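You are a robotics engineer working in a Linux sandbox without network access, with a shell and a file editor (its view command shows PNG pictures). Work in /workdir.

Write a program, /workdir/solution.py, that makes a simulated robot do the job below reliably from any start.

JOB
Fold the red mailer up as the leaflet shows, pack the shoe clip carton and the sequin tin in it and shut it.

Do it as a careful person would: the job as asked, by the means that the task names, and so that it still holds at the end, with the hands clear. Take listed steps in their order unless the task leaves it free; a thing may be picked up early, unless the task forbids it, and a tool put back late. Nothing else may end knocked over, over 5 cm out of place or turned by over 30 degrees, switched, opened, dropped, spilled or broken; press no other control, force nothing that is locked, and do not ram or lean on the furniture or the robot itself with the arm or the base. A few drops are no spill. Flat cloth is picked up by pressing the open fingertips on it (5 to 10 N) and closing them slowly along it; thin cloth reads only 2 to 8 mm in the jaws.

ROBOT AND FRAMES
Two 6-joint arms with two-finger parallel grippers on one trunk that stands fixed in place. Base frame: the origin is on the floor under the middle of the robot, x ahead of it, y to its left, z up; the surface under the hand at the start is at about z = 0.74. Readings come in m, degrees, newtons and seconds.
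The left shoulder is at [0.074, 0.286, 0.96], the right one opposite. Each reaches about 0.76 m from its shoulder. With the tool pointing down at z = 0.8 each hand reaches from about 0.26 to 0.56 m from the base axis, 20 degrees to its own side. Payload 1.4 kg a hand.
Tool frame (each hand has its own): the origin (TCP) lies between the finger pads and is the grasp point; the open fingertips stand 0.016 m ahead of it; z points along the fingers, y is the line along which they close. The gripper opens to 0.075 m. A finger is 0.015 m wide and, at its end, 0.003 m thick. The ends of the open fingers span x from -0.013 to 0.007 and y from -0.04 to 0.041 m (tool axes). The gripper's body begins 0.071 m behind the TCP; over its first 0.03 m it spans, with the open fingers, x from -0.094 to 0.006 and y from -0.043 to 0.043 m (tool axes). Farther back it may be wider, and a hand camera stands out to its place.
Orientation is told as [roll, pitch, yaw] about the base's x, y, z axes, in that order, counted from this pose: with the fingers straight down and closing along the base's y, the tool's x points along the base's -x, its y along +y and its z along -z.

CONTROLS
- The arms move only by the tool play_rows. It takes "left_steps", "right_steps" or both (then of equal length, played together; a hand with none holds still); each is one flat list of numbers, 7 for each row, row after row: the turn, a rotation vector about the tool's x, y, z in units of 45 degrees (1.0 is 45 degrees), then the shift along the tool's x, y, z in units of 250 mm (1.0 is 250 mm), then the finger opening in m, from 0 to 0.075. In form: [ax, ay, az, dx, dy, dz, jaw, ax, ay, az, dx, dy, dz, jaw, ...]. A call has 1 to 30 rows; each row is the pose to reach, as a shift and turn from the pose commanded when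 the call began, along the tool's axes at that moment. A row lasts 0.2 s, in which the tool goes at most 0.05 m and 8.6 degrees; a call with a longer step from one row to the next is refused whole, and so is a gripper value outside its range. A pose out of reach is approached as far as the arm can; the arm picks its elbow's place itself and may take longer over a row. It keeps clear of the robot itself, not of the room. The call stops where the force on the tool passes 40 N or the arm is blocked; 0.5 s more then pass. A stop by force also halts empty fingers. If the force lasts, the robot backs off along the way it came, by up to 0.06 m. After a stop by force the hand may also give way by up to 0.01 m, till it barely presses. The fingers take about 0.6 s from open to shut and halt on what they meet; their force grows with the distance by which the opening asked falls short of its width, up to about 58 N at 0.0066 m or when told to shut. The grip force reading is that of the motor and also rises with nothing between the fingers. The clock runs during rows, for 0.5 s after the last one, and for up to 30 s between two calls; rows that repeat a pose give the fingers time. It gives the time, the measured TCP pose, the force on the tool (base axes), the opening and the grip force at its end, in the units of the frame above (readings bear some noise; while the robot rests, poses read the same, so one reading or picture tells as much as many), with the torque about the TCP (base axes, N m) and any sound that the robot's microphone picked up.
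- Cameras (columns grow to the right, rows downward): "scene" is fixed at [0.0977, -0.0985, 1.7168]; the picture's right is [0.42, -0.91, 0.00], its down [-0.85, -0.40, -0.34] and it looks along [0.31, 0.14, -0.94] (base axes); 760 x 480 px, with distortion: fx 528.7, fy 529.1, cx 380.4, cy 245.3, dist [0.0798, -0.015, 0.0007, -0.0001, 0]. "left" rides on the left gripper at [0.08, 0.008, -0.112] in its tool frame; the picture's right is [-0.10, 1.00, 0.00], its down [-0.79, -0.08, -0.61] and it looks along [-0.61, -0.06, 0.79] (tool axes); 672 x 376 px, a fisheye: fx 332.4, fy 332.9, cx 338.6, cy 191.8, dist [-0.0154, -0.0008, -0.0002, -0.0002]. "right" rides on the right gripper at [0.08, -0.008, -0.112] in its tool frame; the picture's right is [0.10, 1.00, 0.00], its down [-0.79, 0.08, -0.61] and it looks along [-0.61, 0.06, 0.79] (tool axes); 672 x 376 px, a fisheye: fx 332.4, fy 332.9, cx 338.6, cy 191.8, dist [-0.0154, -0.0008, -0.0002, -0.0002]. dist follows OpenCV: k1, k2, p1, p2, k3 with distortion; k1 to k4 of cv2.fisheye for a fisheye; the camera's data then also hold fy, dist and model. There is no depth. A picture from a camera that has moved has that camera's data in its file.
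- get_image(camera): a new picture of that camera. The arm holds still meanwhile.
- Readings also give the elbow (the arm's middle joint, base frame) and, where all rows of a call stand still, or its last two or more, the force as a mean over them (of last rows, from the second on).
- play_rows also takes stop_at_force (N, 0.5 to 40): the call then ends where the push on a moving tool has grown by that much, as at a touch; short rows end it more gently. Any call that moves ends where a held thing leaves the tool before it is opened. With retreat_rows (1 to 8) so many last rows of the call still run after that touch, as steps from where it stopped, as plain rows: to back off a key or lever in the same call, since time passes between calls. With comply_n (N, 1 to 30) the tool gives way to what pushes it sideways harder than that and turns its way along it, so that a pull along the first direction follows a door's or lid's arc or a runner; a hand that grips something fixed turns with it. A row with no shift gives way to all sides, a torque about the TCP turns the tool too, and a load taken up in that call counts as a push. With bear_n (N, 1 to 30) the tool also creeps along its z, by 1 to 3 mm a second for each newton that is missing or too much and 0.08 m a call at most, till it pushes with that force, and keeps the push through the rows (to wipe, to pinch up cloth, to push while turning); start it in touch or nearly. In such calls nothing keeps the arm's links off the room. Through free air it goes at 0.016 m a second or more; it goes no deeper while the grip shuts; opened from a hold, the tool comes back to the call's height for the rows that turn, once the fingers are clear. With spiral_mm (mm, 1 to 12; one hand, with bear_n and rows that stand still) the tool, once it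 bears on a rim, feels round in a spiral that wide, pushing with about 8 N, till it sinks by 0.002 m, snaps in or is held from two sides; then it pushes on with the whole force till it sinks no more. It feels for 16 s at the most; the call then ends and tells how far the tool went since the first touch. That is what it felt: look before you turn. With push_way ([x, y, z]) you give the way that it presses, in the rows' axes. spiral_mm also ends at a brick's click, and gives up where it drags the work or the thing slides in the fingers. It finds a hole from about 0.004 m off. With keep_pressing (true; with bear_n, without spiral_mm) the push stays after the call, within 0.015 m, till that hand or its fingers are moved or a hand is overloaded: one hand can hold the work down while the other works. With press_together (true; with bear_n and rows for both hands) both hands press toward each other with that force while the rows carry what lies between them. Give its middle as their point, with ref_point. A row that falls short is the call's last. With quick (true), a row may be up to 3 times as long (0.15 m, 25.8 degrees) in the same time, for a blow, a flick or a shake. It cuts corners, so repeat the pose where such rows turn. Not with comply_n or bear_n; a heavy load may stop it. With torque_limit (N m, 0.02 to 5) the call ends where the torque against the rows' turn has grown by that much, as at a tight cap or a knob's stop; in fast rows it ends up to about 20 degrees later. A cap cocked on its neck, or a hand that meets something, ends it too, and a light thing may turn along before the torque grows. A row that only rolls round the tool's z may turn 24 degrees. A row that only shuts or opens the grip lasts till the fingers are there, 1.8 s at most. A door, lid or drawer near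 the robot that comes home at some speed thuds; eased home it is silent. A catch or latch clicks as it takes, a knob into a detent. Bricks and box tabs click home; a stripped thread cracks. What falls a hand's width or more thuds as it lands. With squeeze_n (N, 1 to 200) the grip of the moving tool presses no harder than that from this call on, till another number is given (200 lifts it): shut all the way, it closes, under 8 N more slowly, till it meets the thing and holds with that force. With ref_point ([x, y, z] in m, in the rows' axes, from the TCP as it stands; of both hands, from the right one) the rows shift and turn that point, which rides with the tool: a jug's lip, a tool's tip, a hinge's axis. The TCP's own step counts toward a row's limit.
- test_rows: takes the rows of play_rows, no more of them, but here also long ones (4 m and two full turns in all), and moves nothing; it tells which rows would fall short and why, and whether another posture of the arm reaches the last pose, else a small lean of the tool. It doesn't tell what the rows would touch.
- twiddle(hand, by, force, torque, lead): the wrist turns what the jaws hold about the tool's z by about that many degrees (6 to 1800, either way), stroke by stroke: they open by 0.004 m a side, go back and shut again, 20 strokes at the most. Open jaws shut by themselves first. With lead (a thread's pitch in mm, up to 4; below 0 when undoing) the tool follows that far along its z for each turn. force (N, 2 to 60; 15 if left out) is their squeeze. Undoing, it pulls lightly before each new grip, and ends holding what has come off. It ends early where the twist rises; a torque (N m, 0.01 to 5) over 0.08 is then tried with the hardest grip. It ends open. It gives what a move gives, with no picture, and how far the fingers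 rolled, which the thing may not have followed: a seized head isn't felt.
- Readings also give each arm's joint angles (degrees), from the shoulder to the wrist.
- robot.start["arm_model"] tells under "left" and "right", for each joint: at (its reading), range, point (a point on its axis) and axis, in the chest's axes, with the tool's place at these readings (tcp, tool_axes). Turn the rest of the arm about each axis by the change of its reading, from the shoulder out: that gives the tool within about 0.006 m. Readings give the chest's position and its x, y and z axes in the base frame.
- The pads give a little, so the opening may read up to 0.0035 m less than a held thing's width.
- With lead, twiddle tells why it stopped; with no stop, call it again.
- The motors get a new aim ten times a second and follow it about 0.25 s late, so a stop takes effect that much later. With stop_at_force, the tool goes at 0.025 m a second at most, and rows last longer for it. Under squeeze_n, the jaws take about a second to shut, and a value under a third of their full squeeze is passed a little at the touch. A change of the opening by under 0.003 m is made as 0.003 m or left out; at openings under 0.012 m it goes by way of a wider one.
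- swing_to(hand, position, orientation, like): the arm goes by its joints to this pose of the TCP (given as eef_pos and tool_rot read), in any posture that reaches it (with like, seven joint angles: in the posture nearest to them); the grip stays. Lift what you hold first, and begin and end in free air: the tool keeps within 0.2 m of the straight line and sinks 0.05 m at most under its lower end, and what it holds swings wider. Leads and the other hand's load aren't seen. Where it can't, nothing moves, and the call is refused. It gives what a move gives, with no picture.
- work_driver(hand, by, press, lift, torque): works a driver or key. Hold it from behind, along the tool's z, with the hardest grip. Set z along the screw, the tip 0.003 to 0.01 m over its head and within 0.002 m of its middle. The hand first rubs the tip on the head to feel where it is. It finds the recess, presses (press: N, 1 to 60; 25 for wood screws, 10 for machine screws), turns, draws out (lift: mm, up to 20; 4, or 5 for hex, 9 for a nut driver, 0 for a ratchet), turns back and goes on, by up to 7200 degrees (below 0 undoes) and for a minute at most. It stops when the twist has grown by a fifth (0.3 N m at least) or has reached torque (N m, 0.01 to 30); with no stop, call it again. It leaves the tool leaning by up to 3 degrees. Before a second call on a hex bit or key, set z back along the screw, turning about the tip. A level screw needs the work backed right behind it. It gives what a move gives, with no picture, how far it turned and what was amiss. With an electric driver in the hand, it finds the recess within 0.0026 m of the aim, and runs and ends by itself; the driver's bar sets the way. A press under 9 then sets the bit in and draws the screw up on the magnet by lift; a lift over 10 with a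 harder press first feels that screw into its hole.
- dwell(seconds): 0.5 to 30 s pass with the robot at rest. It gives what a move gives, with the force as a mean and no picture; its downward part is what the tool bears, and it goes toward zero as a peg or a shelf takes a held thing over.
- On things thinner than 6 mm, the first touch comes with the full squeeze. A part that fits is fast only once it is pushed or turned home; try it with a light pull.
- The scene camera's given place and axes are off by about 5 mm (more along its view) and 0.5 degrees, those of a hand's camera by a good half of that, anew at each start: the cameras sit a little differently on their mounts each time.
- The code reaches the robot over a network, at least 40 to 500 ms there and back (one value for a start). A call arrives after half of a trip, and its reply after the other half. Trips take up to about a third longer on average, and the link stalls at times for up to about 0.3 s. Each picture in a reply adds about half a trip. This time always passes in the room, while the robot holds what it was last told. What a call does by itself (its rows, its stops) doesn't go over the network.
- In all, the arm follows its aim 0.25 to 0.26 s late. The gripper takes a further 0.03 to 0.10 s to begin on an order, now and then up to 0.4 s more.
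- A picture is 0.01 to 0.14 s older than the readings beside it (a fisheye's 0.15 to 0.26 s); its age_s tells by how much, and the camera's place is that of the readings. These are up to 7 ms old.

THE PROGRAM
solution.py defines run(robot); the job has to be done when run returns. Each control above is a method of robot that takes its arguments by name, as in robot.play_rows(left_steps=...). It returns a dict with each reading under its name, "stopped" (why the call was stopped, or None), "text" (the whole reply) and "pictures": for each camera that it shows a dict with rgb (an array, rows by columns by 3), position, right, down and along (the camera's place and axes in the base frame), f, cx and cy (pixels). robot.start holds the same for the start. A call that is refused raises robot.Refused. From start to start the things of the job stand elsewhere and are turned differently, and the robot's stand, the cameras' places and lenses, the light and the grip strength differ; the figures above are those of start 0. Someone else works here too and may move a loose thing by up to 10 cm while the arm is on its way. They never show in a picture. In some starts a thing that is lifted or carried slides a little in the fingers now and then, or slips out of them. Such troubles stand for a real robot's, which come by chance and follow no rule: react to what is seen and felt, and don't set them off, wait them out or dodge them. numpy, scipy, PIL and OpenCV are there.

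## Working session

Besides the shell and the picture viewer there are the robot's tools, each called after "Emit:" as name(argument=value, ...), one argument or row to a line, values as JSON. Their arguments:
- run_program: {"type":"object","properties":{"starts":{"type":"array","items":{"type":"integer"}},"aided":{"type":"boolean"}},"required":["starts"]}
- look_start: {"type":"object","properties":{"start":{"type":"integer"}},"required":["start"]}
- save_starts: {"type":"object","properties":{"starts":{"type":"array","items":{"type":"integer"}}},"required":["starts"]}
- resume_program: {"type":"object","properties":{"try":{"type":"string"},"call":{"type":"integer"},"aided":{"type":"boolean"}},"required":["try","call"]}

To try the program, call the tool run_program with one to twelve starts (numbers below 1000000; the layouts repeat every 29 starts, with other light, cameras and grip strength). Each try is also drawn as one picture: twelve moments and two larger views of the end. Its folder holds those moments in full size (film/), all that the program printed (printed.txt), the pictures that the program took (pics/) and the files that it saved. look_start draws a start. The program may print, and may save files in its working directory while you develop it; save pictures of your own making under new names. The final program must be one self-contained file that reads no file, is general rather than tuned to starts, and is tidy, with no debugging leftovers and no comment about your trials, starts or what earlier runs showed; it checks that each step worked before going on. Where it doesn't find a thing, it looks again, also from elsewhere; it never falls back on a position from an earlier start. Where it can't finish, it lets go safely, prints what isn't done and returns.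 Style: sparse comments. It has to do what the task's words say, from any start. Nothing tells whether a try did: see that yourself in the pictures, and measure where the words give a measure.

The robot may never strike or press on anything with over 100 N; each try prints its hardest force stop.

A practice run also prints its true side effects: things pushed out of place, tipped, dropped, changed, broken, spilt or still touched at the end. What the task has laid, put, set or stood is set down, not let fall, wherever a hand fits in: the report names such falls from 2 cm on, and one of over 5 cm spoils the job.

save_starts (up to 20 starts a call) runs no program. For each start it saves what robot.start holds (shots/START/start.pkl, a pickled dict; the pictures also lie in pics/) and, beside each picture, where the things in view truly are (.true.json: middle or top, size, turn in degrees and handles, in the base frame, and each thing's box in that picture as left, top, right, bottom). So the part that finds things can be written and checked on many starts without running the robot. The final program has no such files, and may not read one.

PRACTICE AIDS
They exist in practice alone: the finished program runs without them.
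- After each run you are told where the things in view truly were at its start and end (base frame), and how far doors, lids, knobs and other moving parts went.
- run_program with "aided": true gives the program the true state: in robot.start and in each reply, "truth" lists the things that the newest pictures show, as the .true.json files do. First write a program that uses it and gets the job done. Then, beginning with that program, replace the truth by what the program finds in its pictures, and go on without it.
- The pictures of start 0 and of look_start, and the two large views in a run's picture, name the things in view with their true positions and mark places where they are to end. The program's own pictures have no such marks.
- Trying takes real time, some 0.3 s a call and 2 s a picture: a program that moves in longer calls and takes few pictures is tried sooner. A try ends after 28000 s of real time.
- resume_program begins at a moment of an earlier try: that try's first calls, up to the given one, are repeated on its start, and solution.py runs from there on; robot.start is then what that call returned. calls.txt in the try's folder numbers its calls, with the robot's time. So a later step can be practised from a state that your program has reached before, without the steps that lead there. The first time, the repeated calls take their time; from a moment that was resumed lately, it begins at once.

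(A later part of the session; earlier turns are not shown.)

```bash
cd /workdir; ls; ls src w | head -100; wc -l src/*.py; cat mk
```

```text
__pycache__
mk
old
pics
runs
shots
solution.py
src
start0
w
src:
a_core.py
b_vis.py
x_dev.py
y_steps.py

w:
a.py
an10.py
an11.py
an12.py
an13.py
an14.py
an15.py
an16.py
an17.py
an2.py
an3.py
an4.py
an5.py
an6.py
an7.py
an8.py
an9.py
body.npy
caps.npy
chk.py
coll.pkl
d1.py
d2.py
d3.py
d4.py
d5.py
d6.py
d7.py
d8.py
des.py
e1.py
e10.py
e11.py
e12.py
e13.py
e14.py
e15.py
e16.py
e17.py
e18.py
e19.py
e2.py
e20.py
e21.py
e22.py
e23.py
e24.py
e25.py
e26.py
e27.py
e28.py
e29.py
e3.py
e30.py
e4.py
e5.py
e6.py
e7.py
e8.py
e9.py
geo.py
kin.py
leaf0.png
lib0.py
m0.png
m1.png
m2.png
m3.png
mont.py
o.png
off.py
place.py
poses.pkl
rect.png
setup.py
v.png
vis0.py
  284 src/a_core.py
  315 src/b_vis.py
   99 src/x_dev.py
   59 src/y_steps.py
  757 total
cat src/a_core.py src/b_vis.py src/x_dev.py src/y_steps.py $1 > solution.py
[ -n "$2" ] && echo "STATE='$(base64 -w0 runs/$2_*/state_$3.pkl)'" >> solution.py
python -m py_compile solution.py
```

```bash
cd /workdir; cat src/a_core.py
```

```text
import cv2
import numpy as np
from scipy.ndimage import map_coordinates
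from scipy.spatial.transform import Rotation

# Millimetres, newtons and degrees throughout; only joint vectors are in radians.
X, Y, Z = np.eye(3)
TABLE = 740.0
DOWN = np.diag([-1.0, 1.0, -1.0])
TIP = np.array([0.0, 0.0, 16.0])
OPEN = 75.0
JOINTS = [0, 1, 3, 4, 5, 6]
STIFFNESS = np.array([80e3, 80e3, 80e3, 10e3, 10e3, 10e3])
LAG = np.array([0, 0, 0, 0.4, 0.4, 0.4])
PLAY = np.radians([0.16, 0.12, 0, 0, 0.1, 0.04])
SAG = np.radians([0, 0.07, 0, 0.33, 0.2, 0]) * 14e-3
MOUNT = {'left': ([80.1, 7.8, -127.6], [-28.45, -31.37, 91.77]),
         'right': ([79.9, -7.8, -127.6], [-30.57, -27.72, 81.09])}


class Failed(Exception):
    pass


def spin(axis, angle):
    x, y, z = axis
    c, s = np.cos(angle), np.sin(angle)
    k = 1 - c
    return np.array([[c + x * x * k, x * y * k - z * s, x * z * k + y * s],
                     [x * y * k + z * s, c + y * y * k, y * z * k - x * s],
                     [x * z * k - y * s, y * z * k + x * s, c + z * z * k]])


def rot(axis, degrees):
    return spin(axis, np.radians(degrees))


def exp(degrees):
    angle = np.linalg.norm(degrees)
    return rot(np.asarray(degrees) / angle, angle) if angle > 1e-10 else np.eye(3)


def log(R):
    w = np.array([R[2, 1] - R[1, 2], R[0, 2] - R[2, 0], R[1, 0] - R[0, 1]]) / 2
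    s, c = np.linalg.norm(w), (np.trace(R) - 1) / 2
    if c < -0.9:
        return Rotation.from_matrix(R).as_rotvec(degrees=True)
    return np.degrees(w * np.arctan2(s, c) / s if s > 1e-12 else w)


def wrap(degrees):
    return (degrees + 180) % 360 - 180


def stance(yaw=0.0, lean=0.0, toward=0.0):
    """Tool axes: fingers down, turned by yaw, the wrist leaning toward a bearing."""
    a = np.radians(toward)
    return rot([-np.sin(a), np.cos(a), 0], lean) @ rot(Z, yaw) @ DOWN


def aimed(way, across):
    """Tool axes: fingers along way, closing as nearly as may be along across."""
    y = across - (across @ way) * way
    y /= np.linalg.norm(y)
    return np.c_[np.cross(y, way), y, way]


class Arm:
    """Kinematics of the fingertips.

    errors: joint offsets (6), shift (3) and tilt (2) of the stand, camera mount (6), local rest (6).
    """

    def __init__(self, start, name):
        model = start['arm_model'][name]
        chest = np.array(start['chest position'])
        self.name, self.side = name, 1 if name == 'left' else -1
        self.zero = np.radians(model['at'])[JOINTS]
        self.limits = np.radians(model['range'])[JOINTS]
        self.points = (np.array(model['point'])[JOINTS] + chest) * 1e3
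        axes = np.array(model['axis'])[JOINTS]
        self.axes = axes / np.linalg.norm(axes, axis=1)[:, None]
        self.tool = Rotation.from_matrix(np.array(model['tool_axes']).T).as_matrix()
        self.tip = (np.array(model['tcp']) + chest) * 1e3 + self.tool @ TIP
        self.errors = np.zeros(23)
        self.slack = np.radians([0.4, 1.5, 1.0, 0.8, 0.8, 0.7])
        self.lead = np.zeros(6)
        self.load = np.zeros(6)
        self.read(start)
        self.sent = self.q.copy()
        self.adrift = True
        self.aim = self.pose()
        self.jaw = min(self.width, OPEN)

    def read(self, reply):
        n = self.name
        R = Rotation.from_euler('xyz', reply[n + '_tool_rot'], degrees=True).as_matrix() @ DOWN
        p = np.array(reply[n + '_eef_pos']) * 1e3 + R @ TIP
        self.q = self.inverse(p, R, np.radians(reply[n + '_joint angles'])[JOINTS])[0]
        self.width = reply[n + '_width'] * 1e3
        self.force, self.grip = np.array(reply[n + '_ft_force']), reply[n + '_grasp_force']

    def forward(self, q):
        R, t = np.eye(3), np.zeros(3)
        axes, points = np.empty((6, 3)), np.empty((6, 3))
        for i in range(6):
            axes[i], points[i] = R @ self.axes[i], R @ self.points[i] + t
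            R = R @ spin(self.axes[i], q[i] - self.zero[i])
            t = points[i] - R @ self.points[i]
        return R @ self.tip + t, R @ self.tool, axes, points

    def torques(self, q, load):
        p, _, axes, points = self.forward(q)
        return np.cross(axes, p - points) @ load[:3] + axes @ load[3:]

    def lacking(self):
        """The push that would take the fingertips the rest of the way to their aim."""
        J = np.array([self.torques(self.q, np.r_[e, 0, 0, 0]) for e in np.eye(3)])
        return np.linalg.solve(J / STIFFNESS @ J.T, self.aim[0] - self.pose()[0])

    def inverse(self, p, R, q, margin=-0.05, offset=0.0):
        low, high = self.limits[:, 0] + margin, self.limits[:, 1] - margin
        for _ in range(40):
            at, turn, axes, points = self.forward(q + offset)
            miss = np.r_[p - at, 100 * np.radians(log(R @ turn.T))]
            if miss @ miss < 1e-4:
                break
            J = np.vstack([np.cross(axes, at - points).T, 100 * axes.T])
            pull = J.T @ miss
            J[:, ((q <= low) & (pull < 0)) | ((q >= high) & (pull > 0))] = 0
            step = np.linalg.solve(J.T @ J + 10 * np.eye(6), J.T @ miss)
            if np.abs(step).max() < 1e-5:
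                break
            q = np.clip(q + step * min(1, 0.4 / np.abs(step).max()), low, high)
        return q, np.linalg.norm(miss)

    def offset(self, q, errors):
        p, R, axes, points = self.forward(q)
        return np.radians(errors[:6]) - SAG * np.cross(axes, p - 130 * R[:, 2] - points)[:, 2]

    def pose(self, q=None, errors=None):
        """Where the fingertips truly are."""
        q = self.q - PLAY * self.lead if q is None else q
        e = self.errors if errors is None else errors
        p, R = self.forward(q + self.offset(q, e))[:2]
        tilt = exp([e[9], e[10], 0])
        return self.points[0] + tilt @ (p - self.points[0]) + e[6:9] + e[17:20], exp(e[20:]) @ tilt @ R

    def solve(self, p, R, q):
        e = self.errors
        tilt = exp([e[9], e[10], 0])
        p = self.points[0] + tilt.T @ (p - self.points[0] - e[6:9] - e[17:20])
        return self.inverse(p, tilt.T @ exp(e[20:]).T @ R, q, 0.045, self.offset(q, e))

    def camera(self, p, R, errors):
        place, turn = MOUNT[self.name]
        return p + R @ (place + errors[11:14]), R @ exp(errors[14:17]) @ exp(turn)


class To:
    """A waypoint of the fingertips; what is left out stays. load is a push, or a push and a moment."""

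    def __init__(self, p=None, R=None, jaw=None, load=None, step=None):
        self.p, self.R, self.jaw, self.step = p, R, jaw, step
        self.load = None if load is None else np.r_[load, np.zeros(6)][:6]


class Rig:
    def __init__(self, robot):
        self.robot = robot
        self.left, self.right = self.arms = [Arm(robot.start, n) for n in ('left', 'right')]
        self.heard = ''

    def note(self, reply):
        for arm in self.arms:
            arm.read(reply)
        self.heard += ' '.join(line for line in reply['text'].split('\n')
                               if not line.startswith(('clock', 'left_', 'right_', 'chest', 'left joints', 'right joints')))
        return reply

    def wait(self, seconds=0.5):
        self.note(self.robot.dwell(seconds=seconds))

    def anchor(self, arm):
        """Make the commanded pose known again, in free air."""
        q = arm.q
        p, R = arm.forward(q)[:2]
        self.note(self.robot.swing_to(
            hand=arm.name, position=((p - R @ TIP) / 1e3).tolist(),
            orientation=Rotation.from_matrix(R @ DOWN).as_euler('xyz', degrees=True).tolist()))
        arm.sent, arm.adrift = q, False
        arm.lead, arm.load, arm.aim = np.zeros(6), np.zeros(6), arm.pose()

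    def sample(self, paths, step):
        last = {arm: (*arm.aim, arm.jaw, arm.load) for arm in paths}
        rows = {arm: [] for arm in paths}
        for i in range(max(map(len, paths.values()))):
            goal, count = {}, 1
            for arm, path in paths.items():
                w = path[i] if i < len(path) else To()
                goal[arm] = [old if new is None else new
                             for old, new in zip(last[arm], (w.p, w.R, w.jaw, w.load))]
                pace = w.step or step
                far = np.linalg.norm(goal[arm][0] - last[arm][0]) / pace
                turn = np.linalg.norm(log(last[arm][1].T @ goal[arm][1])) / min(7, pace / 2)
                count = max(count, int(np.ceil(max(far, turn) - 0.05)))
            for arm in paths:
                (p, R, _, load), (p1, R1, jaw, load1) = last[arm], goal[arm]
                w = log(R.T @ R1)
                rows[arm] += [(p + (p1 - p) * f, R @ exp(w * f), jaw, load + (load1 - load) * f)
                              for f in np.arange(1, count + 1) / count]
            last = goal
        return rows

    def move(self, paths, step=30.0, hold=0, **options):
        """Play the waypoints, leading each joint by its friction's dead band."""
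        rows = self.sample(paths, step)
        wanted, plan = {}, {arm: [] for arm in paths}
        for arm in paths:
            q, wanted[arm], arm.miss = arm.q, [], 0
            for p, R, _, _ in rows[arm]:
                q, miss = arm.solve(p, R, q)
                arm.miss = max(arm.miss, miss)
                wanted[arm].append(q)
        at = {arm: arm.solve(*arm.aim, arm.q)[0] if arm.load.any() else arm.q for arm in paths}
        begin = dict(at)
        jaw = {arm: arm.jaw for arm in paths}
        push = {arm: arm.torques(arm.q, arm.load) / STIFFNESS for arm in paths}
        for k in range(len(rows[arm])):
            reverse = False
            for arm in paths:
                change = wanted[arm][k] - at[arm]
                lead = np.where(np.abs(change) > 0.002, np.sign(change), arm.lead)
                reverse |= bool(np.any((lead != arm.lead)[:3] & (np.abs(change)[:3] > 0.005)))
                arm.lead = lead
            if reverse and step < 15:
                for arm in paths:
                    plan[arm].append((at[arm] + arm.lead * arm.slack + push[arm], jaw[arm]))
            for arm in paths:
                q = wanted[arm][k]
                ahead = LAG * (wanted[arm][min(k + 1, len(rows[arm]) - 1)] - q)
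                at[arm] = np.where(np.abs(q - at[arm]) > 0.002, q, at[arm])
                jaw[arm], push[arm] = rows[arm][k][2], arm.torques(q, rows[arm][k][3]) / STIFFNESS
                plan[arm].append((at[arm] + arm.lead * (arm.slack + PLAY) + push[arm] + ahead, jaw[arm]))
        for arm in paths:
            plan[arm] += plan[arm][-1:] * hold
            p, R, arm.jaw, arm.load = rows[arm][-1]
            arm.aim, arm.travel = (p, R), wanted[arm][-1] - begin[arm]
        return self.play(plan, options)

    def play(self, plan, options):
        poses = {arm: [(arm.sent, arm.jaw)] for arm in plan}
        for k in range(len(next(iter(plan.values())))):
            parts = 1
            for arm in plan:
                (p, R), (p1, R1) = (arm.forward(q)[:2] for q in (poses[arm][-1][0], plan[arm][k][0]))
                parts = max(parts, np.linalg.norm(p1 - p - (R1 - R) @ TIP) / 46, np.linalg.norm(log(R.T @ R1)) / 8)
            parts = int(np.ceil(parts))
            for arm in plan:
                q, (q1, jaw) = poses[arm][-1][0], plan[arm][k]
                q1 = np.clip(q1, arm.limits[:, 0] + 0.005, arm.limits[:, 1] - 0.005)
                poses[arm] += [(q + (q1 - q) * (i + 1) / parts, jaw) for i in range(parts)]
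        for first in range(1, len(poses[arm]), 30):
            steps = {}
            for arm in plan:
                p0, R0 = arm.forward(arm.sent)[:2]
                steps[arm.name + '_steps'] = flat = []
                for arm.sent, jaw in poses[arm][first:first + 30]:
                    p, R = arm.forward(arm.sent)[:2]
                    flat += np.r_[log(R0.T @ R) / 45, R0.T @ (p - p0 - (R - R0) @ TIP) / 250, jaw / 1e3].tolist()
            reply = self.note(self.robot.play_rows(**steps, **options))
            short = [arm for arm in plan if reply['stopped'] or arm.name + ' hand out of reach' in reply['text']]
            for arm in short:
                arm.sent, arm.aim, arm.adrift = arm.q.copy(), arm.pose(), True
                arm.lead, arm.load = np.zeros(6), np.zeros(6)
            if short:
                return False
        return True

    def learn(self, arm):
        """After a move through free air: adapt the dead bands to what was left over."""
        sure = (np.abs(arm.travel) > 0.03) & (np.sign(arm.travel) == arm.lead)
        seen = np.clip((arm.sent - arm.q) * arm.lead, 0.002, 0.045)
        arm.slack = np.where(sure, arm.slack + 0.3 * (seen - arm.slack), arm.slack)
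```

```bash
cd /workdir; cat src/b_vis.py
```

```text
CARD = 2.7


class Panel:
    """One flat part of the blank: u runs toward the lid, v to the left."""

    def __init__(self, name, parent, pivot, outward, outline, cuts):
        self.name, self.parent = name, parent
        self.pivot = np.array([*pivot, 0.0])
        self.axis = np.cross([*outward, 0.0], Z)
        self.outline = np.array([[*p, 0.0] for p in outline])
        ends = np.roll(self.outline, -1, 0)
        along = ends - self.outline
        self.normals = np.cross(along, Z) / np.linalg.norm(along, axis=1)[:, None]
        self.normals *= np.sign(((self.outline - self.outline.mean(0)) * self.normals).sum(1))[:, None]
        points, normals, cut = [], [], []
        for a, d, n, kind in zip(self.outline, along, self.normals, cuts):
            count = int(np.linalg.norm(d) / 4) if kind != '-' else 0
            points += [a + d * (i + 0.5) / count for i in range(count)]
            normals += [n] * count
            cut += [kind == 'c'] * count
        self.rim, self.rim_normals = np.reshape(points, (-1, 3)), np.reshape(normals, (-1, 3))
        self.cut = np.array(cut, bool)


def make_panels():
    def both(half):
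        return half + [(u, -v) for u, v in half[::-1]]

    panels = [
        Panel('base', None, (0, 0), (1, 0), both([(-51.5, 88.2), (51.5, 88.2)]), 'ffff'),
        Panel('front', 'base', (-51.5, 0), (-1, 0), both([(-110, 11), (-110, 85), (-51.5, 85)]), 'cfffc-'),
        Panel('back', 'base', (51.5, 0), (1, 0), both([(51.5, 85), (110.2, 85)]), 'ffff'),
        Panel('lid', 'back', (110.2, 0), (1, 0), both([(110.2, 77.2), (210, 77.2)]), 'fff-'),
        Panel('tuck', 'lid', (210, 0), (1, 0), both([(210, 72.4), (245, 72.1), (257, 65.3), (263, 52)]), 'ccccccc-')]
    for s, side in (1, 'left '), (-1, 'right '):
        def add(name, parent, v, outline, cuts):
            parent = parent if parent in ('base', 'front', 'back', 'lid') else side + parent
            panels.append(Panel(side + name, parent, (0, s * v), (0, s), [(u, s * w) for u, w in outline], cuts))

        ear = [(54.5, 85), (55.8, 132.2), (92, 132.2), (106.7, 108), (108.2, 85)]
        add('front ear', 'front', 85, [(-u, v) for u, v in ear], 'cccc-')
        add('back ear', 'back', 85, ear, 'cccc-')
        add('outer', 'base', 88.2, [(-52.4, 88.2), (-52.4, 147.3), (52.4, 147.3), (52.4, 88.2)], 'cfc-')
        add('top', 'outer', 147.3, [(-48, 147.3), (-48, 154.1), (48, 154.1), (48, 147.3)], 'cfc-')
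        add('inner', 'top', 154.1, [(-47.8, 154.1), (-45.8, 211.4), (-11, 211.4), (11, 211.4), (45.8, 211.4),
                                    (47.8, 154.1)], 'cc-cc-')
        add('wing', 'lid', 77.2, [(113, 77.2), (114, 82), (124, 101), (138, 116.8), (160, 126.5), (186, 126.5),
                                  (203, 77.2)], '-ccccc-')
    return {panel.name: panel for panel in panels}


PANELS = make_panels()
CREASES = list(PANELS)[1:]


def unfold(place, angles):
    """The pose (R, t) of every panel, for the base's place (x, y, yaw) and the creases' angles."""
    poses = {'base': (rot(Z, place[2]), np.array([place[0], place[1], TABLE + CARD / 2]))}
    for name, angle in zip(CREASES, angles):
        panel = PANELS[name]
        R, t = poses[panel.parent]
        turned = R @ rot(panel.axis, angle)
        poses[name] = turned, t + (R - turned) @ panel.pivot
    return poses


def hand_hulls(p, R, jaw, side):
    """Convex parts of a hand, as corner points."""
    def block(xs, ys, zs):
        return [(x, y, z) for x in xs for y in ys for z in zs]

    parts = [block((-94, 6), (-43, 43), (-75, -96)), block((-73, -15), (-29, 29), (-96, -200)),
             block((64, 98), (8 * side - 16, 8 * side + 16), (-122, -156)) + block((0,), (-10, 10), (-125, -145))]
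    for s in (-1, 1):
        y = s * jaw / 2
        parts.append(block((-5, 6), (y, y + 3 * s), (0,)) + block((-50, 6), (y, y + 11 * s), (-40,))
                     + block((-80, 6), (y, y + 22 * s), (-65, -75)))
    return [p + np.array(part) @ R.T for part in parts]


class View:
    APEX = np.array([[6.0, -39.6, -0.2], [6.0, 39.6, -0.2]])

    def __init__(self, picture, arm=None):
        self.data, self.arm, self.rgb = picture, arm, picture['rgb']
        if arm:
            self.q, self.width = arm.q - PLAY * arm.lead, arm.width
        self.given = np.array(picture['position']) * 1e3, Rotation.from_matrix(
            np.array([picture['right'], picture['down'], picture['along']]).T).as_matrix()
        image = self.rgb.astype(np.float32) + 6
        self.redness = np.clip(3 * (0.72 - image[..., 1] / image[..., 0]), 0, 1)
        self.light = np.log(image[..., 0])

    def camera(self, errors):
        if self.arm:
            return self.arm.camera(*self.arm.pose(self.q, errors), errors)
        return self.given[0] + errors[:3], exp(errors[3:]) @ self.given[1]

    def lens(self, q):
        d = self.data
        k = d['dist']
        if d['model'] == 'fisheye':
            r = np.hypot(q[..., 0], q[..., 1]) + 1e-12
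            t = np.arctan2(r, q[..., 2])
            t2 = t * t
            s = t * (1 + t2 * (k[0] + t2 * (k[1] + t2 * (k[2] + t2 * k[3])))) / r
            x, y = q[..., 0] * s, q[..., 1] * s
        else:
            z = np.maximum(q[..., 2], 1.0)
            a, b = q[..., 0] / z, q[..., 1] / z
            r2 = np.minimum(a * a + b * b, 2.0)
            s = 1 + r2 * (k[0] + r2 * (k[1] + r2 * k[4]))
            x = a * s + 2 * k[2] * a * b + k[3] * (r2 + 2 * a * a)
            y = b * s + k[2] * (r2 + 2 * b * b) + 2 * k[3] * a * b
        return np.stack([d['f'] * x + d['cx'], d['fy'] * y + d['cy']], -1)

    def project(self, points):
        return self.lens((points - self.c) @ self.C)

    def apexes(self, errors):
        c, C = self.arm.camera(np.zeros(3), np.eye(3), errors)
        return self.lens((self.APEX - c) @ C)

    def fingertips(self):
        """Pixels of the two open fingertips, or None."""
        if not self.arm or self.width < OPEN - 1:
            return None
        found = []
        for x, y in np.round(self.apexes(np.zeros(23))).astype(int):
            patch = cv2.resize(self.rgb[y - 28:y + 32, x - 28:x + 28].max(2).astype(np.float32),
                               None, fx=4, fy=4, interpolation=cv2.INTER_CUBIC)
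            dark, light = np.percentile(patch[-40:], 8), np.percentile(patch[:60], 25)
            labels = cv2.connectedComponents((patch < (dark + light) / 2).astype(np.uint8))[1]
            ys, xs = np.nonzero(labels == np.bincount(labels[-1], minlength=2)[1:].argmax() + 1)
            if light - dark < 40 or not len(ys):
                return None
            span = xs[ys == ys.min() + 8]
            if ys.min() < 4 or not 0 < len(span) < 50:
                return None
            found.append([x - 28.5 + (span.mean() + 0.5) / 4, y - 28.5 + ys.min() / 4])
        return np.array(found)

    def screen(self, arms):
        """Mark the pixels that the robot's own parts cover."""
        self.covered = np.zeros(self.light.shape, np.uint8)
        ball = np.array([(x, y, z) for x in (-30, 30) for y in (-30, 30) for z in (-30, 30)])
        for arm in arms:
            p, R = arm.pose()
            hulls = hand_hulls(p, R, arm.width, arm.side)
            joints = arm.forward(arm.q)[3]
            if arm is self.arm:
                hulls = hulls[:1] + hulls[3:]
            else:
                hulls += [np.r_[a + ball, b + ball] for a, b in zip(joints[1:5], joints[2:])]
            for hull in hulls:
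                hull = ((hull[:, None] + hull) / 2).reshape(-1, 3)
                hull = hull[(hull - self.c) @ self.C[:, 2] > 10]
                if len(hull):
                    cv2.fillConvexPoly(self.covered, cv2.convexHull(self.project(hull).astype(np.int32)), 1)
        self.covered = cv2.dilate(self.covered, np.ones((9, 9), np.uint8)).astype(np.float32)

    def edges(self, poses, names):
        """The visible edge points of the red faces, with their pixels and outward pixel normals."""
        P, N, T, owner, cut = [], [], [], [], []
        for name in names:
            panel, (R, t) = PANELS[name], poses[name]
            facing = (self.c - t - R @ panel.outline.mean(0)) @ R[:, 2]
            if abs(facing) < 8:
                continue
            P.append((panel.rim + np.sign(facing) * CARD / 2 * Z) @ R.T + t)
            N.append(panel.rim_normals @ R.T)
            T.append(np.cross(R[:, 2], N[-1]))
            owner += [list(PANELS).index(name)] * len(panel.rim)
            cut.append(panel.cut)
        if not P:
            return None
        P, N, T, cut, owner = *map(np.concatenate, (P, N, T, cut)), np.array(owner)
        uv = self.project(P)
        n = (self.project(P + T) - uv)[:, ::-1] * [1, -1]
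        n /= np.linalg.norm(n, axis=1)[:, None] + 1e-9
        n *= np.sign(((self.project(P + N) - uv) * n).sum(1))[:, None]
        ray = P - self.c
        far = np.linalg.norm(ray, axis=1)
        across = np.cross(T, ray / far[:, None])
        across *= np.sign((across * N).sum(1))[:, None]
        hidden = self.depth(P - across, poses) < far - 3
        backed = np.isfinite(self.depth(P + 2.5 * across, poses))
        pale = cut & (-(N * ray).sum(1) / far * CARD * self.data['f'] / far > 1.5)
        pixel = np.clip(uv.round().astype(int), 0, np.array(self.light.shape[::-1]) - 1)
        ok = ~hidden & (np.abs(pixel - uv).max(1) < 1) & (self.covered[pixel[:, 1], pixel[:, 0]] == 0)
        ok &= ray @ self.C[:, 2] > 0
        return P[ok], uv[ok], n[ok], owner[ok], (pale | ~backed)[ok]

    def depth(self, points, poses):
        """How far the rays through these points run till they meet the mailer."""
        rays = points - self.c
        rays /= np.linalg.norm(rays, axis=1)[:, None]
        nearest = np.full(len(rays), np.inf)
        for name, panel in PANELS.items():
            R, t = poses[name]
            eye, ways = (self.c - t) @ R, rays @ R
            far = (np.sign(eye[2]) * CARD / 2 - eye[2]) / (ways[:, 2] + 1e-12)
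            spot = eye + far[:, None] * ways
            inside = (spot @ panel.normals.T < (panel.outline * panel.normals).sum(1) + 0.3).all(1) & (far > 0)
            nearest = np.where(inside, np.minimum(nearest, far), nearest)
        return nearest

    def contrast(self, uv, n, clear, s):
        """How much each place along the normals looks like the edge of a red face."""
        def sample(image, shift):
            at = uv[:, None] + (s + shift)[..., None] * n[:, None]
            return map_coordinates(image, at[..., ::-1].transpose(2, 0, 1), order=1, cval=np.nan)

        inside, outside = sample(self.redness, -1.2), sample(self.redness, 1.2)
        step = np.abs(sample(self.light, -1.2) - sample(self.light, 1.2))
        score = np.maximum(inside - outside, 0) + ~clear[:, None] * np.minimum(1.5 * step, 0.6) * inside * outside
        return np.nan_to_num(score * (sample(self.covered, 0) == 0))


class Belief:
    """One Kalman filter for the arms' and cameras' errors, the mailer's place and its creases."""
    SCENE, PLACE, ANGLES = slice(46, 52), slice(52, 55), slice(55, 55 + len(CREASES))
    LOCAL = np.array([0.7, 0.7, 0.5, 0.14, 0.14, 0.14])

    def __init__(self, arms):
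        self.arms = arms
        spread = np.r_[0.5, 1.2, 0.7, 4, 2.5, 2.5, 20, 15, 15, 0.7, 1, 3, 3, 3, 0.35, 0.35, 0.35, self.LOCAL]
        self.P = np.diag(np.r_[spread, spread, 5, 5, 7, 0.5, 0.5, 0.5, 10, 10, 3, np.full(len(CREASES), 0.3)] ** 2)
        self.x = np.zeros(len(self.P))
        for arm in arms:
            part = self.part(arm)
            arm.errors = self.x[part]
            H = self.slopes(lambda e: arm.pose(np.radians([25, 35, 90, 55, 85, 0]), e)[0], arm.errors)
            gain = self.P[part, part] @ H.T
            self.P[part, part] -= gain @ np.linalg.solve(H @ gain + 8 ** 2 * np.eye(3), gain.T)
        self.place, self.angles = self.x[self.PLACE], self.x[self.ANGLES]

    def part(self, arm):
        return slice(0, 23) if arm is self.arms[0] else slice(23, 46) if arm else self.SCENE

    @staticmethod
    def slopes(function, x):
        zero = function(x)
        return np.array([(function(x + d) - zero) * 100 for d in np.eye(len(x)) / 100]).T

    def reset(self, index, value, spread):
        self.P[index, :] = self.P[:, index] = 0
        index = np.arange(len(self.x))[index]
        self.x[index], self.P[index, index] = value, np.square(spread)

    def sensitivity(self, view, poses, P, uv, n, owner):
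        """How far each edge pixel moves along its normal with each number of the state."""
        g = np.array([((view.project(P + d) - uv) * n).sum(1) * 10 for d in np.eye(3) / 10]).T
        part = self.part(view.arm)

        def camera(e):
            c, C = view.camera(e)
            return np.r_[c, np.radians(log(C @ view.C.T))]

        H = np.zeros((len(P), len(self.x)))
        H[:, part] = -np.c_[g, np.cross(P - view.c, g)] @ self.slopes(camera, self.x[part])
        H[:, self.PLACE] = np.c_[g[:, :2], np.radians(np.cross(P - poses['base'][1], g)[:, 2])]
        for i, name in enumerate(PANELS):
            own = owner == i
            while name != 'base' and own.any():
                panel, (R, t) = PANELS[name], poses[name]
                lever = np.cross(P[own] - t - R @ panel.pivot, g[own]) @ (R @ panel.axis)
                H[own, self.ANGLES.start + CREASES.index(name)] = np.radians(lever)
                name = panel.parent
        return H

    def update(self, view):
        """Fit the state to a picture. Returns, for each panel, its matched and its expected edge points."""
        part = self.part(view.arm)
        if view.arm:
            self.reset(slice(part.stop - 6, part.stop), 0, self.LOCAL)
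        prior, firm = self.x.copy(), np.linalg.inv(self.P)
        base, pull = firm.copy(), np.zeros(len(prior))
        tips = view.fingertips()
        if tips is not None:
            H = np.zeros((4, len(prior)))
            H[:, part] = self.slopes(lambda e: view.apexes(e).ravel(), prior[part])
            base += H.T @ H
            pull = H.T @ (tips - view.apexes(prior[part])).ravel()
        view.c, view.C = view.camera(self.x[part])
        view.screen(self.arms)
        for share in 1, 1, 0.6, 0.4, 0.25, 0.15, 0.08, 0.04, 0, 0:
            poses = unfold(self.place, self.angles)
            P, uv, n, owner, clear = view.edges(poses, PANELS)
            if len(P) < 10:
                self.x[:] = prior
                return np.zeros((2, len(PANELS)))
            H = self.sensitivity(view, poses, P, uv, n, owner)
            width = np.minimum(2.5 * np.sqrt(((H @ self.P) * H).sum(1)), 45) * share + 3
            s = np.arange(-width.max() - 1, width.max() + 1.1, 0.5)
            score = view.contrast(uv, n, clear, s)
            k = (score * (1 - 0.4 * np.abs(s) / width[:, None]) * (np.abs(s) < width[:, None])).argmax(1)
            k, i = np.clip(k, 1, len(s) - 2), np.arange(len(k))
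            a, b, c = score[i, k - 1], score[i, k], score[i, k + 1]
            d = s[k] + 0.5 * np.clip(0.5 * (a - c) / (a - 2 * b + c - 1e-9), -1, 1)
            trust = (b > 0.2) * np.where(clear, 1, 0.3) / 1.5 ** 2
            change, scale = np.zeros(len(prior)), width / 4
            for _ in range(6):
                w = trust / (1 + ((d - H @ change) / scale) ** 2) / np.maximum(1, scale / 2)
                info = base + H.T @ (H * w[:, None])
                change = np.linalg.solve(info, H.T @ (w * d) + pull - base @ (self.x - prior))
            self.x += change
            view.c, view.C = view.camera(self.x[part])
        self.P = np.linalg.inv(info)
        good = (trust > 0) & (np.abs(d - H @ change) < 1.5)
        view.fit = uv, good, clear
        return np.array([np.bincount(owner[clear & m], minlength=len(PANELS)) for m in (good, clear)])
```

```bash
cd /workdir; cat src/x_dev.py src/y_steps.py
```

```text
import pickle, os, sys, time, copy
np.set_printoptions(precision=1, suppress=True, linewidth=220)
def ab(n): return ''.join(w[0] for w in n.split()) if ' ' in n else n[:2]
TRUE={n:'red mailer '+(n+' wall' if n in('front','back') or n.endswith(('outer','inner')) else n.replace('top','wall top').replace('wing','lid wing').replace('tuck','tuck flap')) for n in CREASES}
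class Spy:
    def __init__(s,robot):
        s._r=robot; s.start=robot.start; s.Refused=robot.Refused; s.truth={}; s.fresh=[]; s.n=0; s.clock=0; s.take(robot.start); s.shots=[]
    def take(s,r):
        s.clock=r.get('clock',s.clock)
        if 'truth' in r:
            for t in r['truth']: s.truth[t['name']]=t
            s.fresh=[t['name'] for t in r['truth']]
        return r
    def __getattr__(s,k):
        def f(**a):
            s.n+=1; return s.take(getattr(s._r,k)(**a))
        return f
    def place(s):
        m=s.truth['red mailer']; return np.array([m['centre'][0]*1e3,m['centre'][1]*1e3,m['yaw']+90])
    def now(s): return np.array([s.truth[TRUE[n]]['now'] if TRUE[n] in s.truth else 0 for n in CREASES])
    def angles(s):
        if 'red mailer' not in s.truth: return ''
        m=s.truth['red mailer']; z=m['centre'][2]*1e3-741
        return ' '.join('%s%s%.0f'%(ab(n),'=' if TRUE[n] in s.fresh else '~',a) for n,a in zip(CREASES,s.now()) if abs(a)>1.5)+' box(%.0f %.0f %.0f)'%tuple(s.place())+(' z%.0f t%s'%(z,m.get('tilt')) if z>1.5 or m.get('tilt') else '')
class Dev(Rig):
    def __init__(g,robot):
        g.resumed=robot.start['clock']>0
        if g.resumed: g.restore(Spy(robot))
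        else: Rig.__init__(g,Spy(robot)); g.b=Belief(g.arms); g.L,g.R=g.arms
    def save(g):
        pickle.dump(dict(arms=[a.__dict__ for a in g.arms],x=g.b.x,P=g.b.P,truth=g.robot.truth,n=g.robot.n,clock=g.robot.clock),open('state_%d.pkl'%g.robot.n,'wb'))
    def restore(g,spy):
        import base64; s=pickle.loads(base64.b64decode(STATE)); g.robot=spy; spy.n=s['n']; spy.truth={**s['truth'],**spy.truth}; g.heard=''
        g.left,g.right=g.L,g.R=g.arms=[Arm.__new__(Arm) for _ in 'lr']
        for a,d in zip(g.arms,s['arms']): a.__dict__.update(d)
        g.b=Belief(g.arms); g.b.x[:]=s['x']; g.b.P=s['P']
        if abs(s['clock']-spy.clock)>2: print('CLOCK',s['clock'],spy.clock)
    def P(g,u,v,z): return np.r_[g.b.place[:2],TABLE]+rot(Z,g.b.place[2])@[u,v,z]
    def O(g,*a): return rot(Z,g.b.place[2])@stance(*a)
    def F(g,*f): return rot(Z,g.b.place[2])@np.array(f,float)
    def local(g,p): return rot(Z,-g.b.place[2])@(p-g.P(0,0,0))
    def look(g,arm=None,fit=True):
        name=arm.name if arm else 'scene'; v=View(g.robot.get_image(camera=name)['pictures'][name],arm)
        g.robot.shots.append(dict(n=g.robot.n,name=name,x=g.b.x.copy(),P=g.b.P.copy(),arms=[(a.q,a.lead,a.width) for a in g.arms],truth=copy.deepcopy(g.robot.truth),fresh=g.robot.fresh,now=g.robot.now()))
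        pickle.dump(g.robot.shots,open('shots.pkl','wb'))
        if fit: return g.b.update(v).sum(1)
    def cheat(g,moved=2):
        g.b.reset(g.b.ANGLES,g.robot.now(),1); g.b.P[g.b.PLACE,g.b.PLACE]+=np.diag([moved,moved,moved/2])**2
    def show(g,tag,*arms):
        t='#%d %s'%(g.robot.n,tag)
        for a in arms: t+=' |%s%s e%s'%(a.name[0],g.local(a.aim[0]).round().astype(int),(g.local(a.pose()[0])-g.local(a.aim[0])).round().astype(int))+(' MISS%.0f'%a.miss if getattr(a,'miss',0)>1 else '')
        print(t,'|',g.robot.angles(),g.heard[:150]); g.heard=''; g.save()
    def setup(g):
        g.b.reset(g.b.PLACE,g.robot.place(),[5,5,1.5]); P,O=g.P,g.O
        for a in g.arms: g.anchor(a)
        for u,v,z,yaw,lean,tw in((20,130,120,0,10,90),(60,120,90,30,35,110),(-20,110,60,-30,45,80),(-40,135,70,-85,5,90),(40,130,50,-10,25,170)):
            g.move({a:[To(P(u,a.side*v,z+10),O(a.side*yaw,lean,a.side*tw),OPEN),To(P(u,a.side*v,z),step=5)] for a in g.arms},hold=2)
            for a in g.arms: g.learn(a); g.look(a)
        g.show('setup %s'%g.b.place)
    def pry(g,pin,bearing,yaw,phi,w,N=18,jaw=None,out=0):
        e=g.F(np.cos(np.radians(bearing)),np.sin(np.radians(bearing)),0); T=rot(np.cross(e,Z),phi); d=w/2*T@e; f=-N*Z
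        return To(g.P(*pin,2.7+6*abs(np.sin(np.radians(out))))+d,T@rot(e,out)@g.O(yaw,0,0),jaw,np.r_[f,np.cross(-d,f)*(0.2 if phi<0 else 1)])
    def strain(g,a):
        J=np.array([a.torques(a.q,np.r_[e,0,0,0]) for e in np.eye(3)]).T
        d=(a.sent-a.q-a.lead*a.slack); w=1/(a.slack*STIFFNESS+50)
        return rot(Z,-g.b.place[2])@np.linalg.lstsq(J*w[:,None],d*STIFFNESS*w,rcond=None)[0]
    def prise(g,a,pin,bearing,yaw,phi,N=16,sq=8):
        roll=lambda phi,w,**k:g.pry(pin,bearing,yaw,phi,w,N=np.interp(phi,[15,40],[N,10]),**k); w=roll(-2,75)
        g.move({a:[To(w.p+40*Z,w.R,75),To(w.p+8*Z,step=8),To(w.p,step=4),w]},hold=1)
        g.move({a:[roll(-2,71,jaw=0)]},hold=5,squeeze_n=sq); g.show('sq w%.1f g%.1f'%(a.width,a.grip),a)
        for f in np.arange(phi%12 or 12,phi+1,12):
            g.move({a:[roll(f,a.width)]},8); g.show('r%d w%.1f g%.1f'%(f,a.width,a.grip),a)
        g.move({a:[To(jaw=75),To(load=0*Z),To(a.aim[0]-40*a.aim[1][:,2],step=15)]},squeeze_n=200); g.show('off',a)
    def onto(g,name,point,R,ang,crease,force=0,side=-1,jaw=0,extra=0*Z,gap=0):
        poses=unfold(g.b.place,ang); Rp,t=poses[name]; pan=PANELS[name]; n=side*Rp[:,2]; p=Rp@np.r_[point,side*CARD/2]+t
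        f=np.linspace(0,1,60)[:,None,None]; pts=[]
        for h in hand_hulls(p,R,jaw,1)[3:]: pts+=[(h[:4]*(1-f)+h[4:8]*f).reshape(-1,3)]
        l=(np.concatenate(pts)-t)@Rp; ins=(l@pan.normals.T<(pan.outline*pan.normals).sum(1)).all(1)
        d=(CARD/2-side*l[ins,2]).max() if ins.any() else 0
        Rc,tc=poses[crease]; c=PANELS[crease]; way=np.cross(Rc@c.axis,p-tc-Rc@c.pivot); way/=np.linalg.norm(way)
        return To(p+n*(d+gap),R,jaw,-side*force*way+g.F(*extra))
    def sweep(g,a,shape,stops,step=10,limit=3,gain=.7,tag='',extra=0*Z,also=()):
        for t0,t1 in zip(stops,stops[1:]):
            path=[]
            for t in np.linspace(t0,t1,int(abs(t1-t0)//8)+2)[1:]:
                w,T=shape(t); w.load[:3]+=T@extra; path.append(w)
            g.move({a:path},step)
            extra=np.clip(extra+gain*T.T@a.lacking(),-limit,limit); g.show('%s%d x%s F%s'%(tag,t1,extra,T.T@g.F(*g.strain(a))),a,*also)
        return extra
    def hold(g,u,v,R,N,h=30,jaw=0): return [To(g.P(u,v,h),R,jaw),To(g.P(u,v,10),step=8),To(g.P(u,v,3),step=4),To(load=-N*Z/2),To(load=-N*Z)]
def ang(base=None,**k):
    a=np.zeros(16) if base is None else np.array(base,float)
    for n,v in k.items(): a[[ab(c) for c in CREASES].index(n)]=v
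    return a
def tilt(yaw,back,out): return rot(Y,-back)@rot(X,out)@stance(yaw)
def slack(shape,t):
    w=shape(t)[0]; w.load*=0; return w
def park(g,*arms):
    g.move({a:[To(g.P(0,a.side*200,130),g.O(0,35,a.side*100),75)] for a in arms or g.arms},hold=1)
def lift_off(a,by=12): return [To(load=0*Z),To(a.aim[0]-by*a.aim[1][:,2],step=10)]
def prise(g,a,pin,bearing,yaw,rolls,N=20,sq=24,keep=False,high=60,up=50,wait=0):
    roll=lambda phi,w,**k:g.pry(pin,bearing,yaw,phi,w,N=N,**k); w=roll(-2,75)
    g.move({a:[To(w.p+high*Z,w.R,75),To(w.p+8*Z,step=10),To(w.p,step=4),w]},hold=1)
    g.move({a:[roll(-2,71,jaw=0)]},hold=5,squeeze_n=sq); s='w%.1f'%a.width; w0=None
    for f in rolls:
        w=roll(f,a.width); w.p+=(71-a.width)/2*g.F(np.cos(np.radians(bearing)),np.sin(np.radians(bearing)),0)
        g.move({a:[w]},6); s+=' %.1f/%.0f'%(a.width,a.grip)
    if wait: g.wait(wait)
    g.show('prise '+s,a)
    if not keep: let_go(g,a,up)
def let_go(g,a,up=50):
    g.move({a:[To(load=a.load/4),To(jaw=min(75,a.width+6),load=0*Z),To(),To(a.aim[0]-up*a.aim[1][:,2],step=15)]},squeeze_n=200)
def back_wall(g):
    L,R=g.arms; P,O=g.P,g.O; B=rot(Z,g.b.place[2])
    K=np.array([(0,100,-62,70,-122,0,0),(20,102,-60,72,-115,20,0),(45,104,-58,72,-102,45,0),(70,104,-58,70,-92,70,0),(90,104,-58,67,-90,88,0),(130,104,-55,62,-90,110,10)],float)
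    def lift(t):
        _,r,v,lean,tw,roll,k=[np.interp(t,K[:,0],k) for k in K.T]; T=B@rot(Y,-t)
        Rt=aimed(O(0,lean,tw)[:,2],(B@rot(Y,-roll))[:,2]); p=P(51.5,v,1.35)+T@[r,0,-1.35]; p[2]=max(p[2],TABLE+3.3)
        return To(p+37.5*Rt[:,1],Rt,75,np.interp(t,[0,12,30,70],[0,380,380,270])/r*T@[-np.tan(np.radians(k)),0,1]),T
    w=lift(0)[0]; out=w.p-62*np.r_[w.R[:2,2],0]
    g.move({R:[To(out+40*Z,w.R,75),To(out+Z,step=8)]},hold=1)
    prise(g,L,(36.5,95),0,-90,[6],sq=17,keep=True)
    g.move({R:[To(w.p+Z)]},14,hold=1); g.show('under w%.1f'%L.width,R)
    let_go(g,L,40)
    H=O(-110,45,118)
    g.move({L:[To(P(-24,56,45),H,0)]+g.hold(-24,56,H,16)},hold=1); g.show('held',L)
    g.sweep(R,lift,[0,15,35,60,90,120],limit=1.5)
    g.move({R:[slack(lift,t) for t in(108,92,76,56)]},16)
    g.move({R:[To(R.aim[0]-85*R.aim[1][:,2])]})
    def push(t):
        T=B@rot(Y,-t); k=np.interp(t,[80,120],[0,20]); r=np.interp(t,[105,128],[100,54])
        return To(P(51.5,np.interp(t,[42,70],[-60,-35]),1.35)+T@[r,0,-7],O(np.interp(t,[42,90],[-12,8]),np.interp(t,[70,160],[68,52]),np.interp(t,[42,90],[-102,-82])),0,260*np.clip((t-64)/58,0,1)/r*T@[-np.tan(np.radians(k)),0,1]),T
    w=slack(push,42); H=O(-90,38,90)
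    g.move({R:[To(R.aim[0]-[0,20,0],jaw=0),To(w.p-85*w.R[:,2],w.R)],L:lift_off(L)+[To(P(0,190,50),H,75)]+g.hold(0,190,H,18,jaw=75)},hold=1)
    g.move({R:[w]},16); g.show('in',R)
    g.sweep(R,push,[42,75,105,128,142,150,152],limit=2); g.wait(4); g.show('w')
    g.move({R:[slack(push,t) for t in(140,128,115,105,90,75)]},16)
    g.move({R:[To(R.aim[0]+g.F(0,-110,40))],L:lift_off(L,30)}); park(g); g.look(None,0); g.show('back done')
def front_wall(g,rest):
    L,R=g.arms; P,O=g.P,g.O; B=rot(Z,g.b.place[2]); Rt=B@tilt(75,18,45)
    def front(t):
        T=B@rot(Y,t); r=np.interp(t,[60,90],[58.5,47]); over=np.interp(t,[60,90],[13,0]); v=np.interp(t,[70,120],[-62,-58])
        M=np.interp(t,[rest,36,70],[0,380,270]); k=np.interp(t,[20,60,100,150],[35,0,0,-20])
        return To(P(-51.5,v,1.35)+T@[-r,0,-1.35]+over*Rt[:,2]-25*Rt[:,1],Rt,50,M/r*T@[np.tan(np.radians(k)),0,1]),T
    w=slack(front,rest); w.p[2]=max(w.p[2],TABLE+12); H=B@tilt(-90,-3,-29)
    g.move({R:[To(P(-90,-150,110),Rt,50),To(w.p+g.F(-14,0,60)),To(w.p+g.F(-14,0,0),step=10)],L:[To(P(-10,110,120),H,0),To(P(-10,42,50))]}); 
    g.move({L:g.hold(-10,42,H,20)},hold=1); g.show('ready',R,L)
    g.move({R:[w]},8); g.show('under',R)
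    g.sweep(R,front,[rest,25,38,55,78,102],limit=2,also=[L])
    g.move({R:[slack(front,t) for t in(90,70,55,40)]},12); g.show('rest',R)
    g.move({L:lift_off(L)+g.hold(16,42,H,20,h=16)},hold=1); g.show('held',L)
    def again(t):
        w,T=front(t); w.load*=np.clip((t-48)/54,0,1); return w,T
    g.sweep(R,again,[40,75,102,125,142,150,152],limit=2,also=[L]); g.wait(4); g.show('w')
    g.move({R:[slack(front,t) for t in(140,120,100,75)]},12); g.show('rest',R)
    g.move({R:[To(R.aim[0]-60*Rt[:,2])],L:lift_off(L)+[To(L.aim[0]+g.F(0,50,90))]}); park(g); g.look(None,0); g.show('front done')
```

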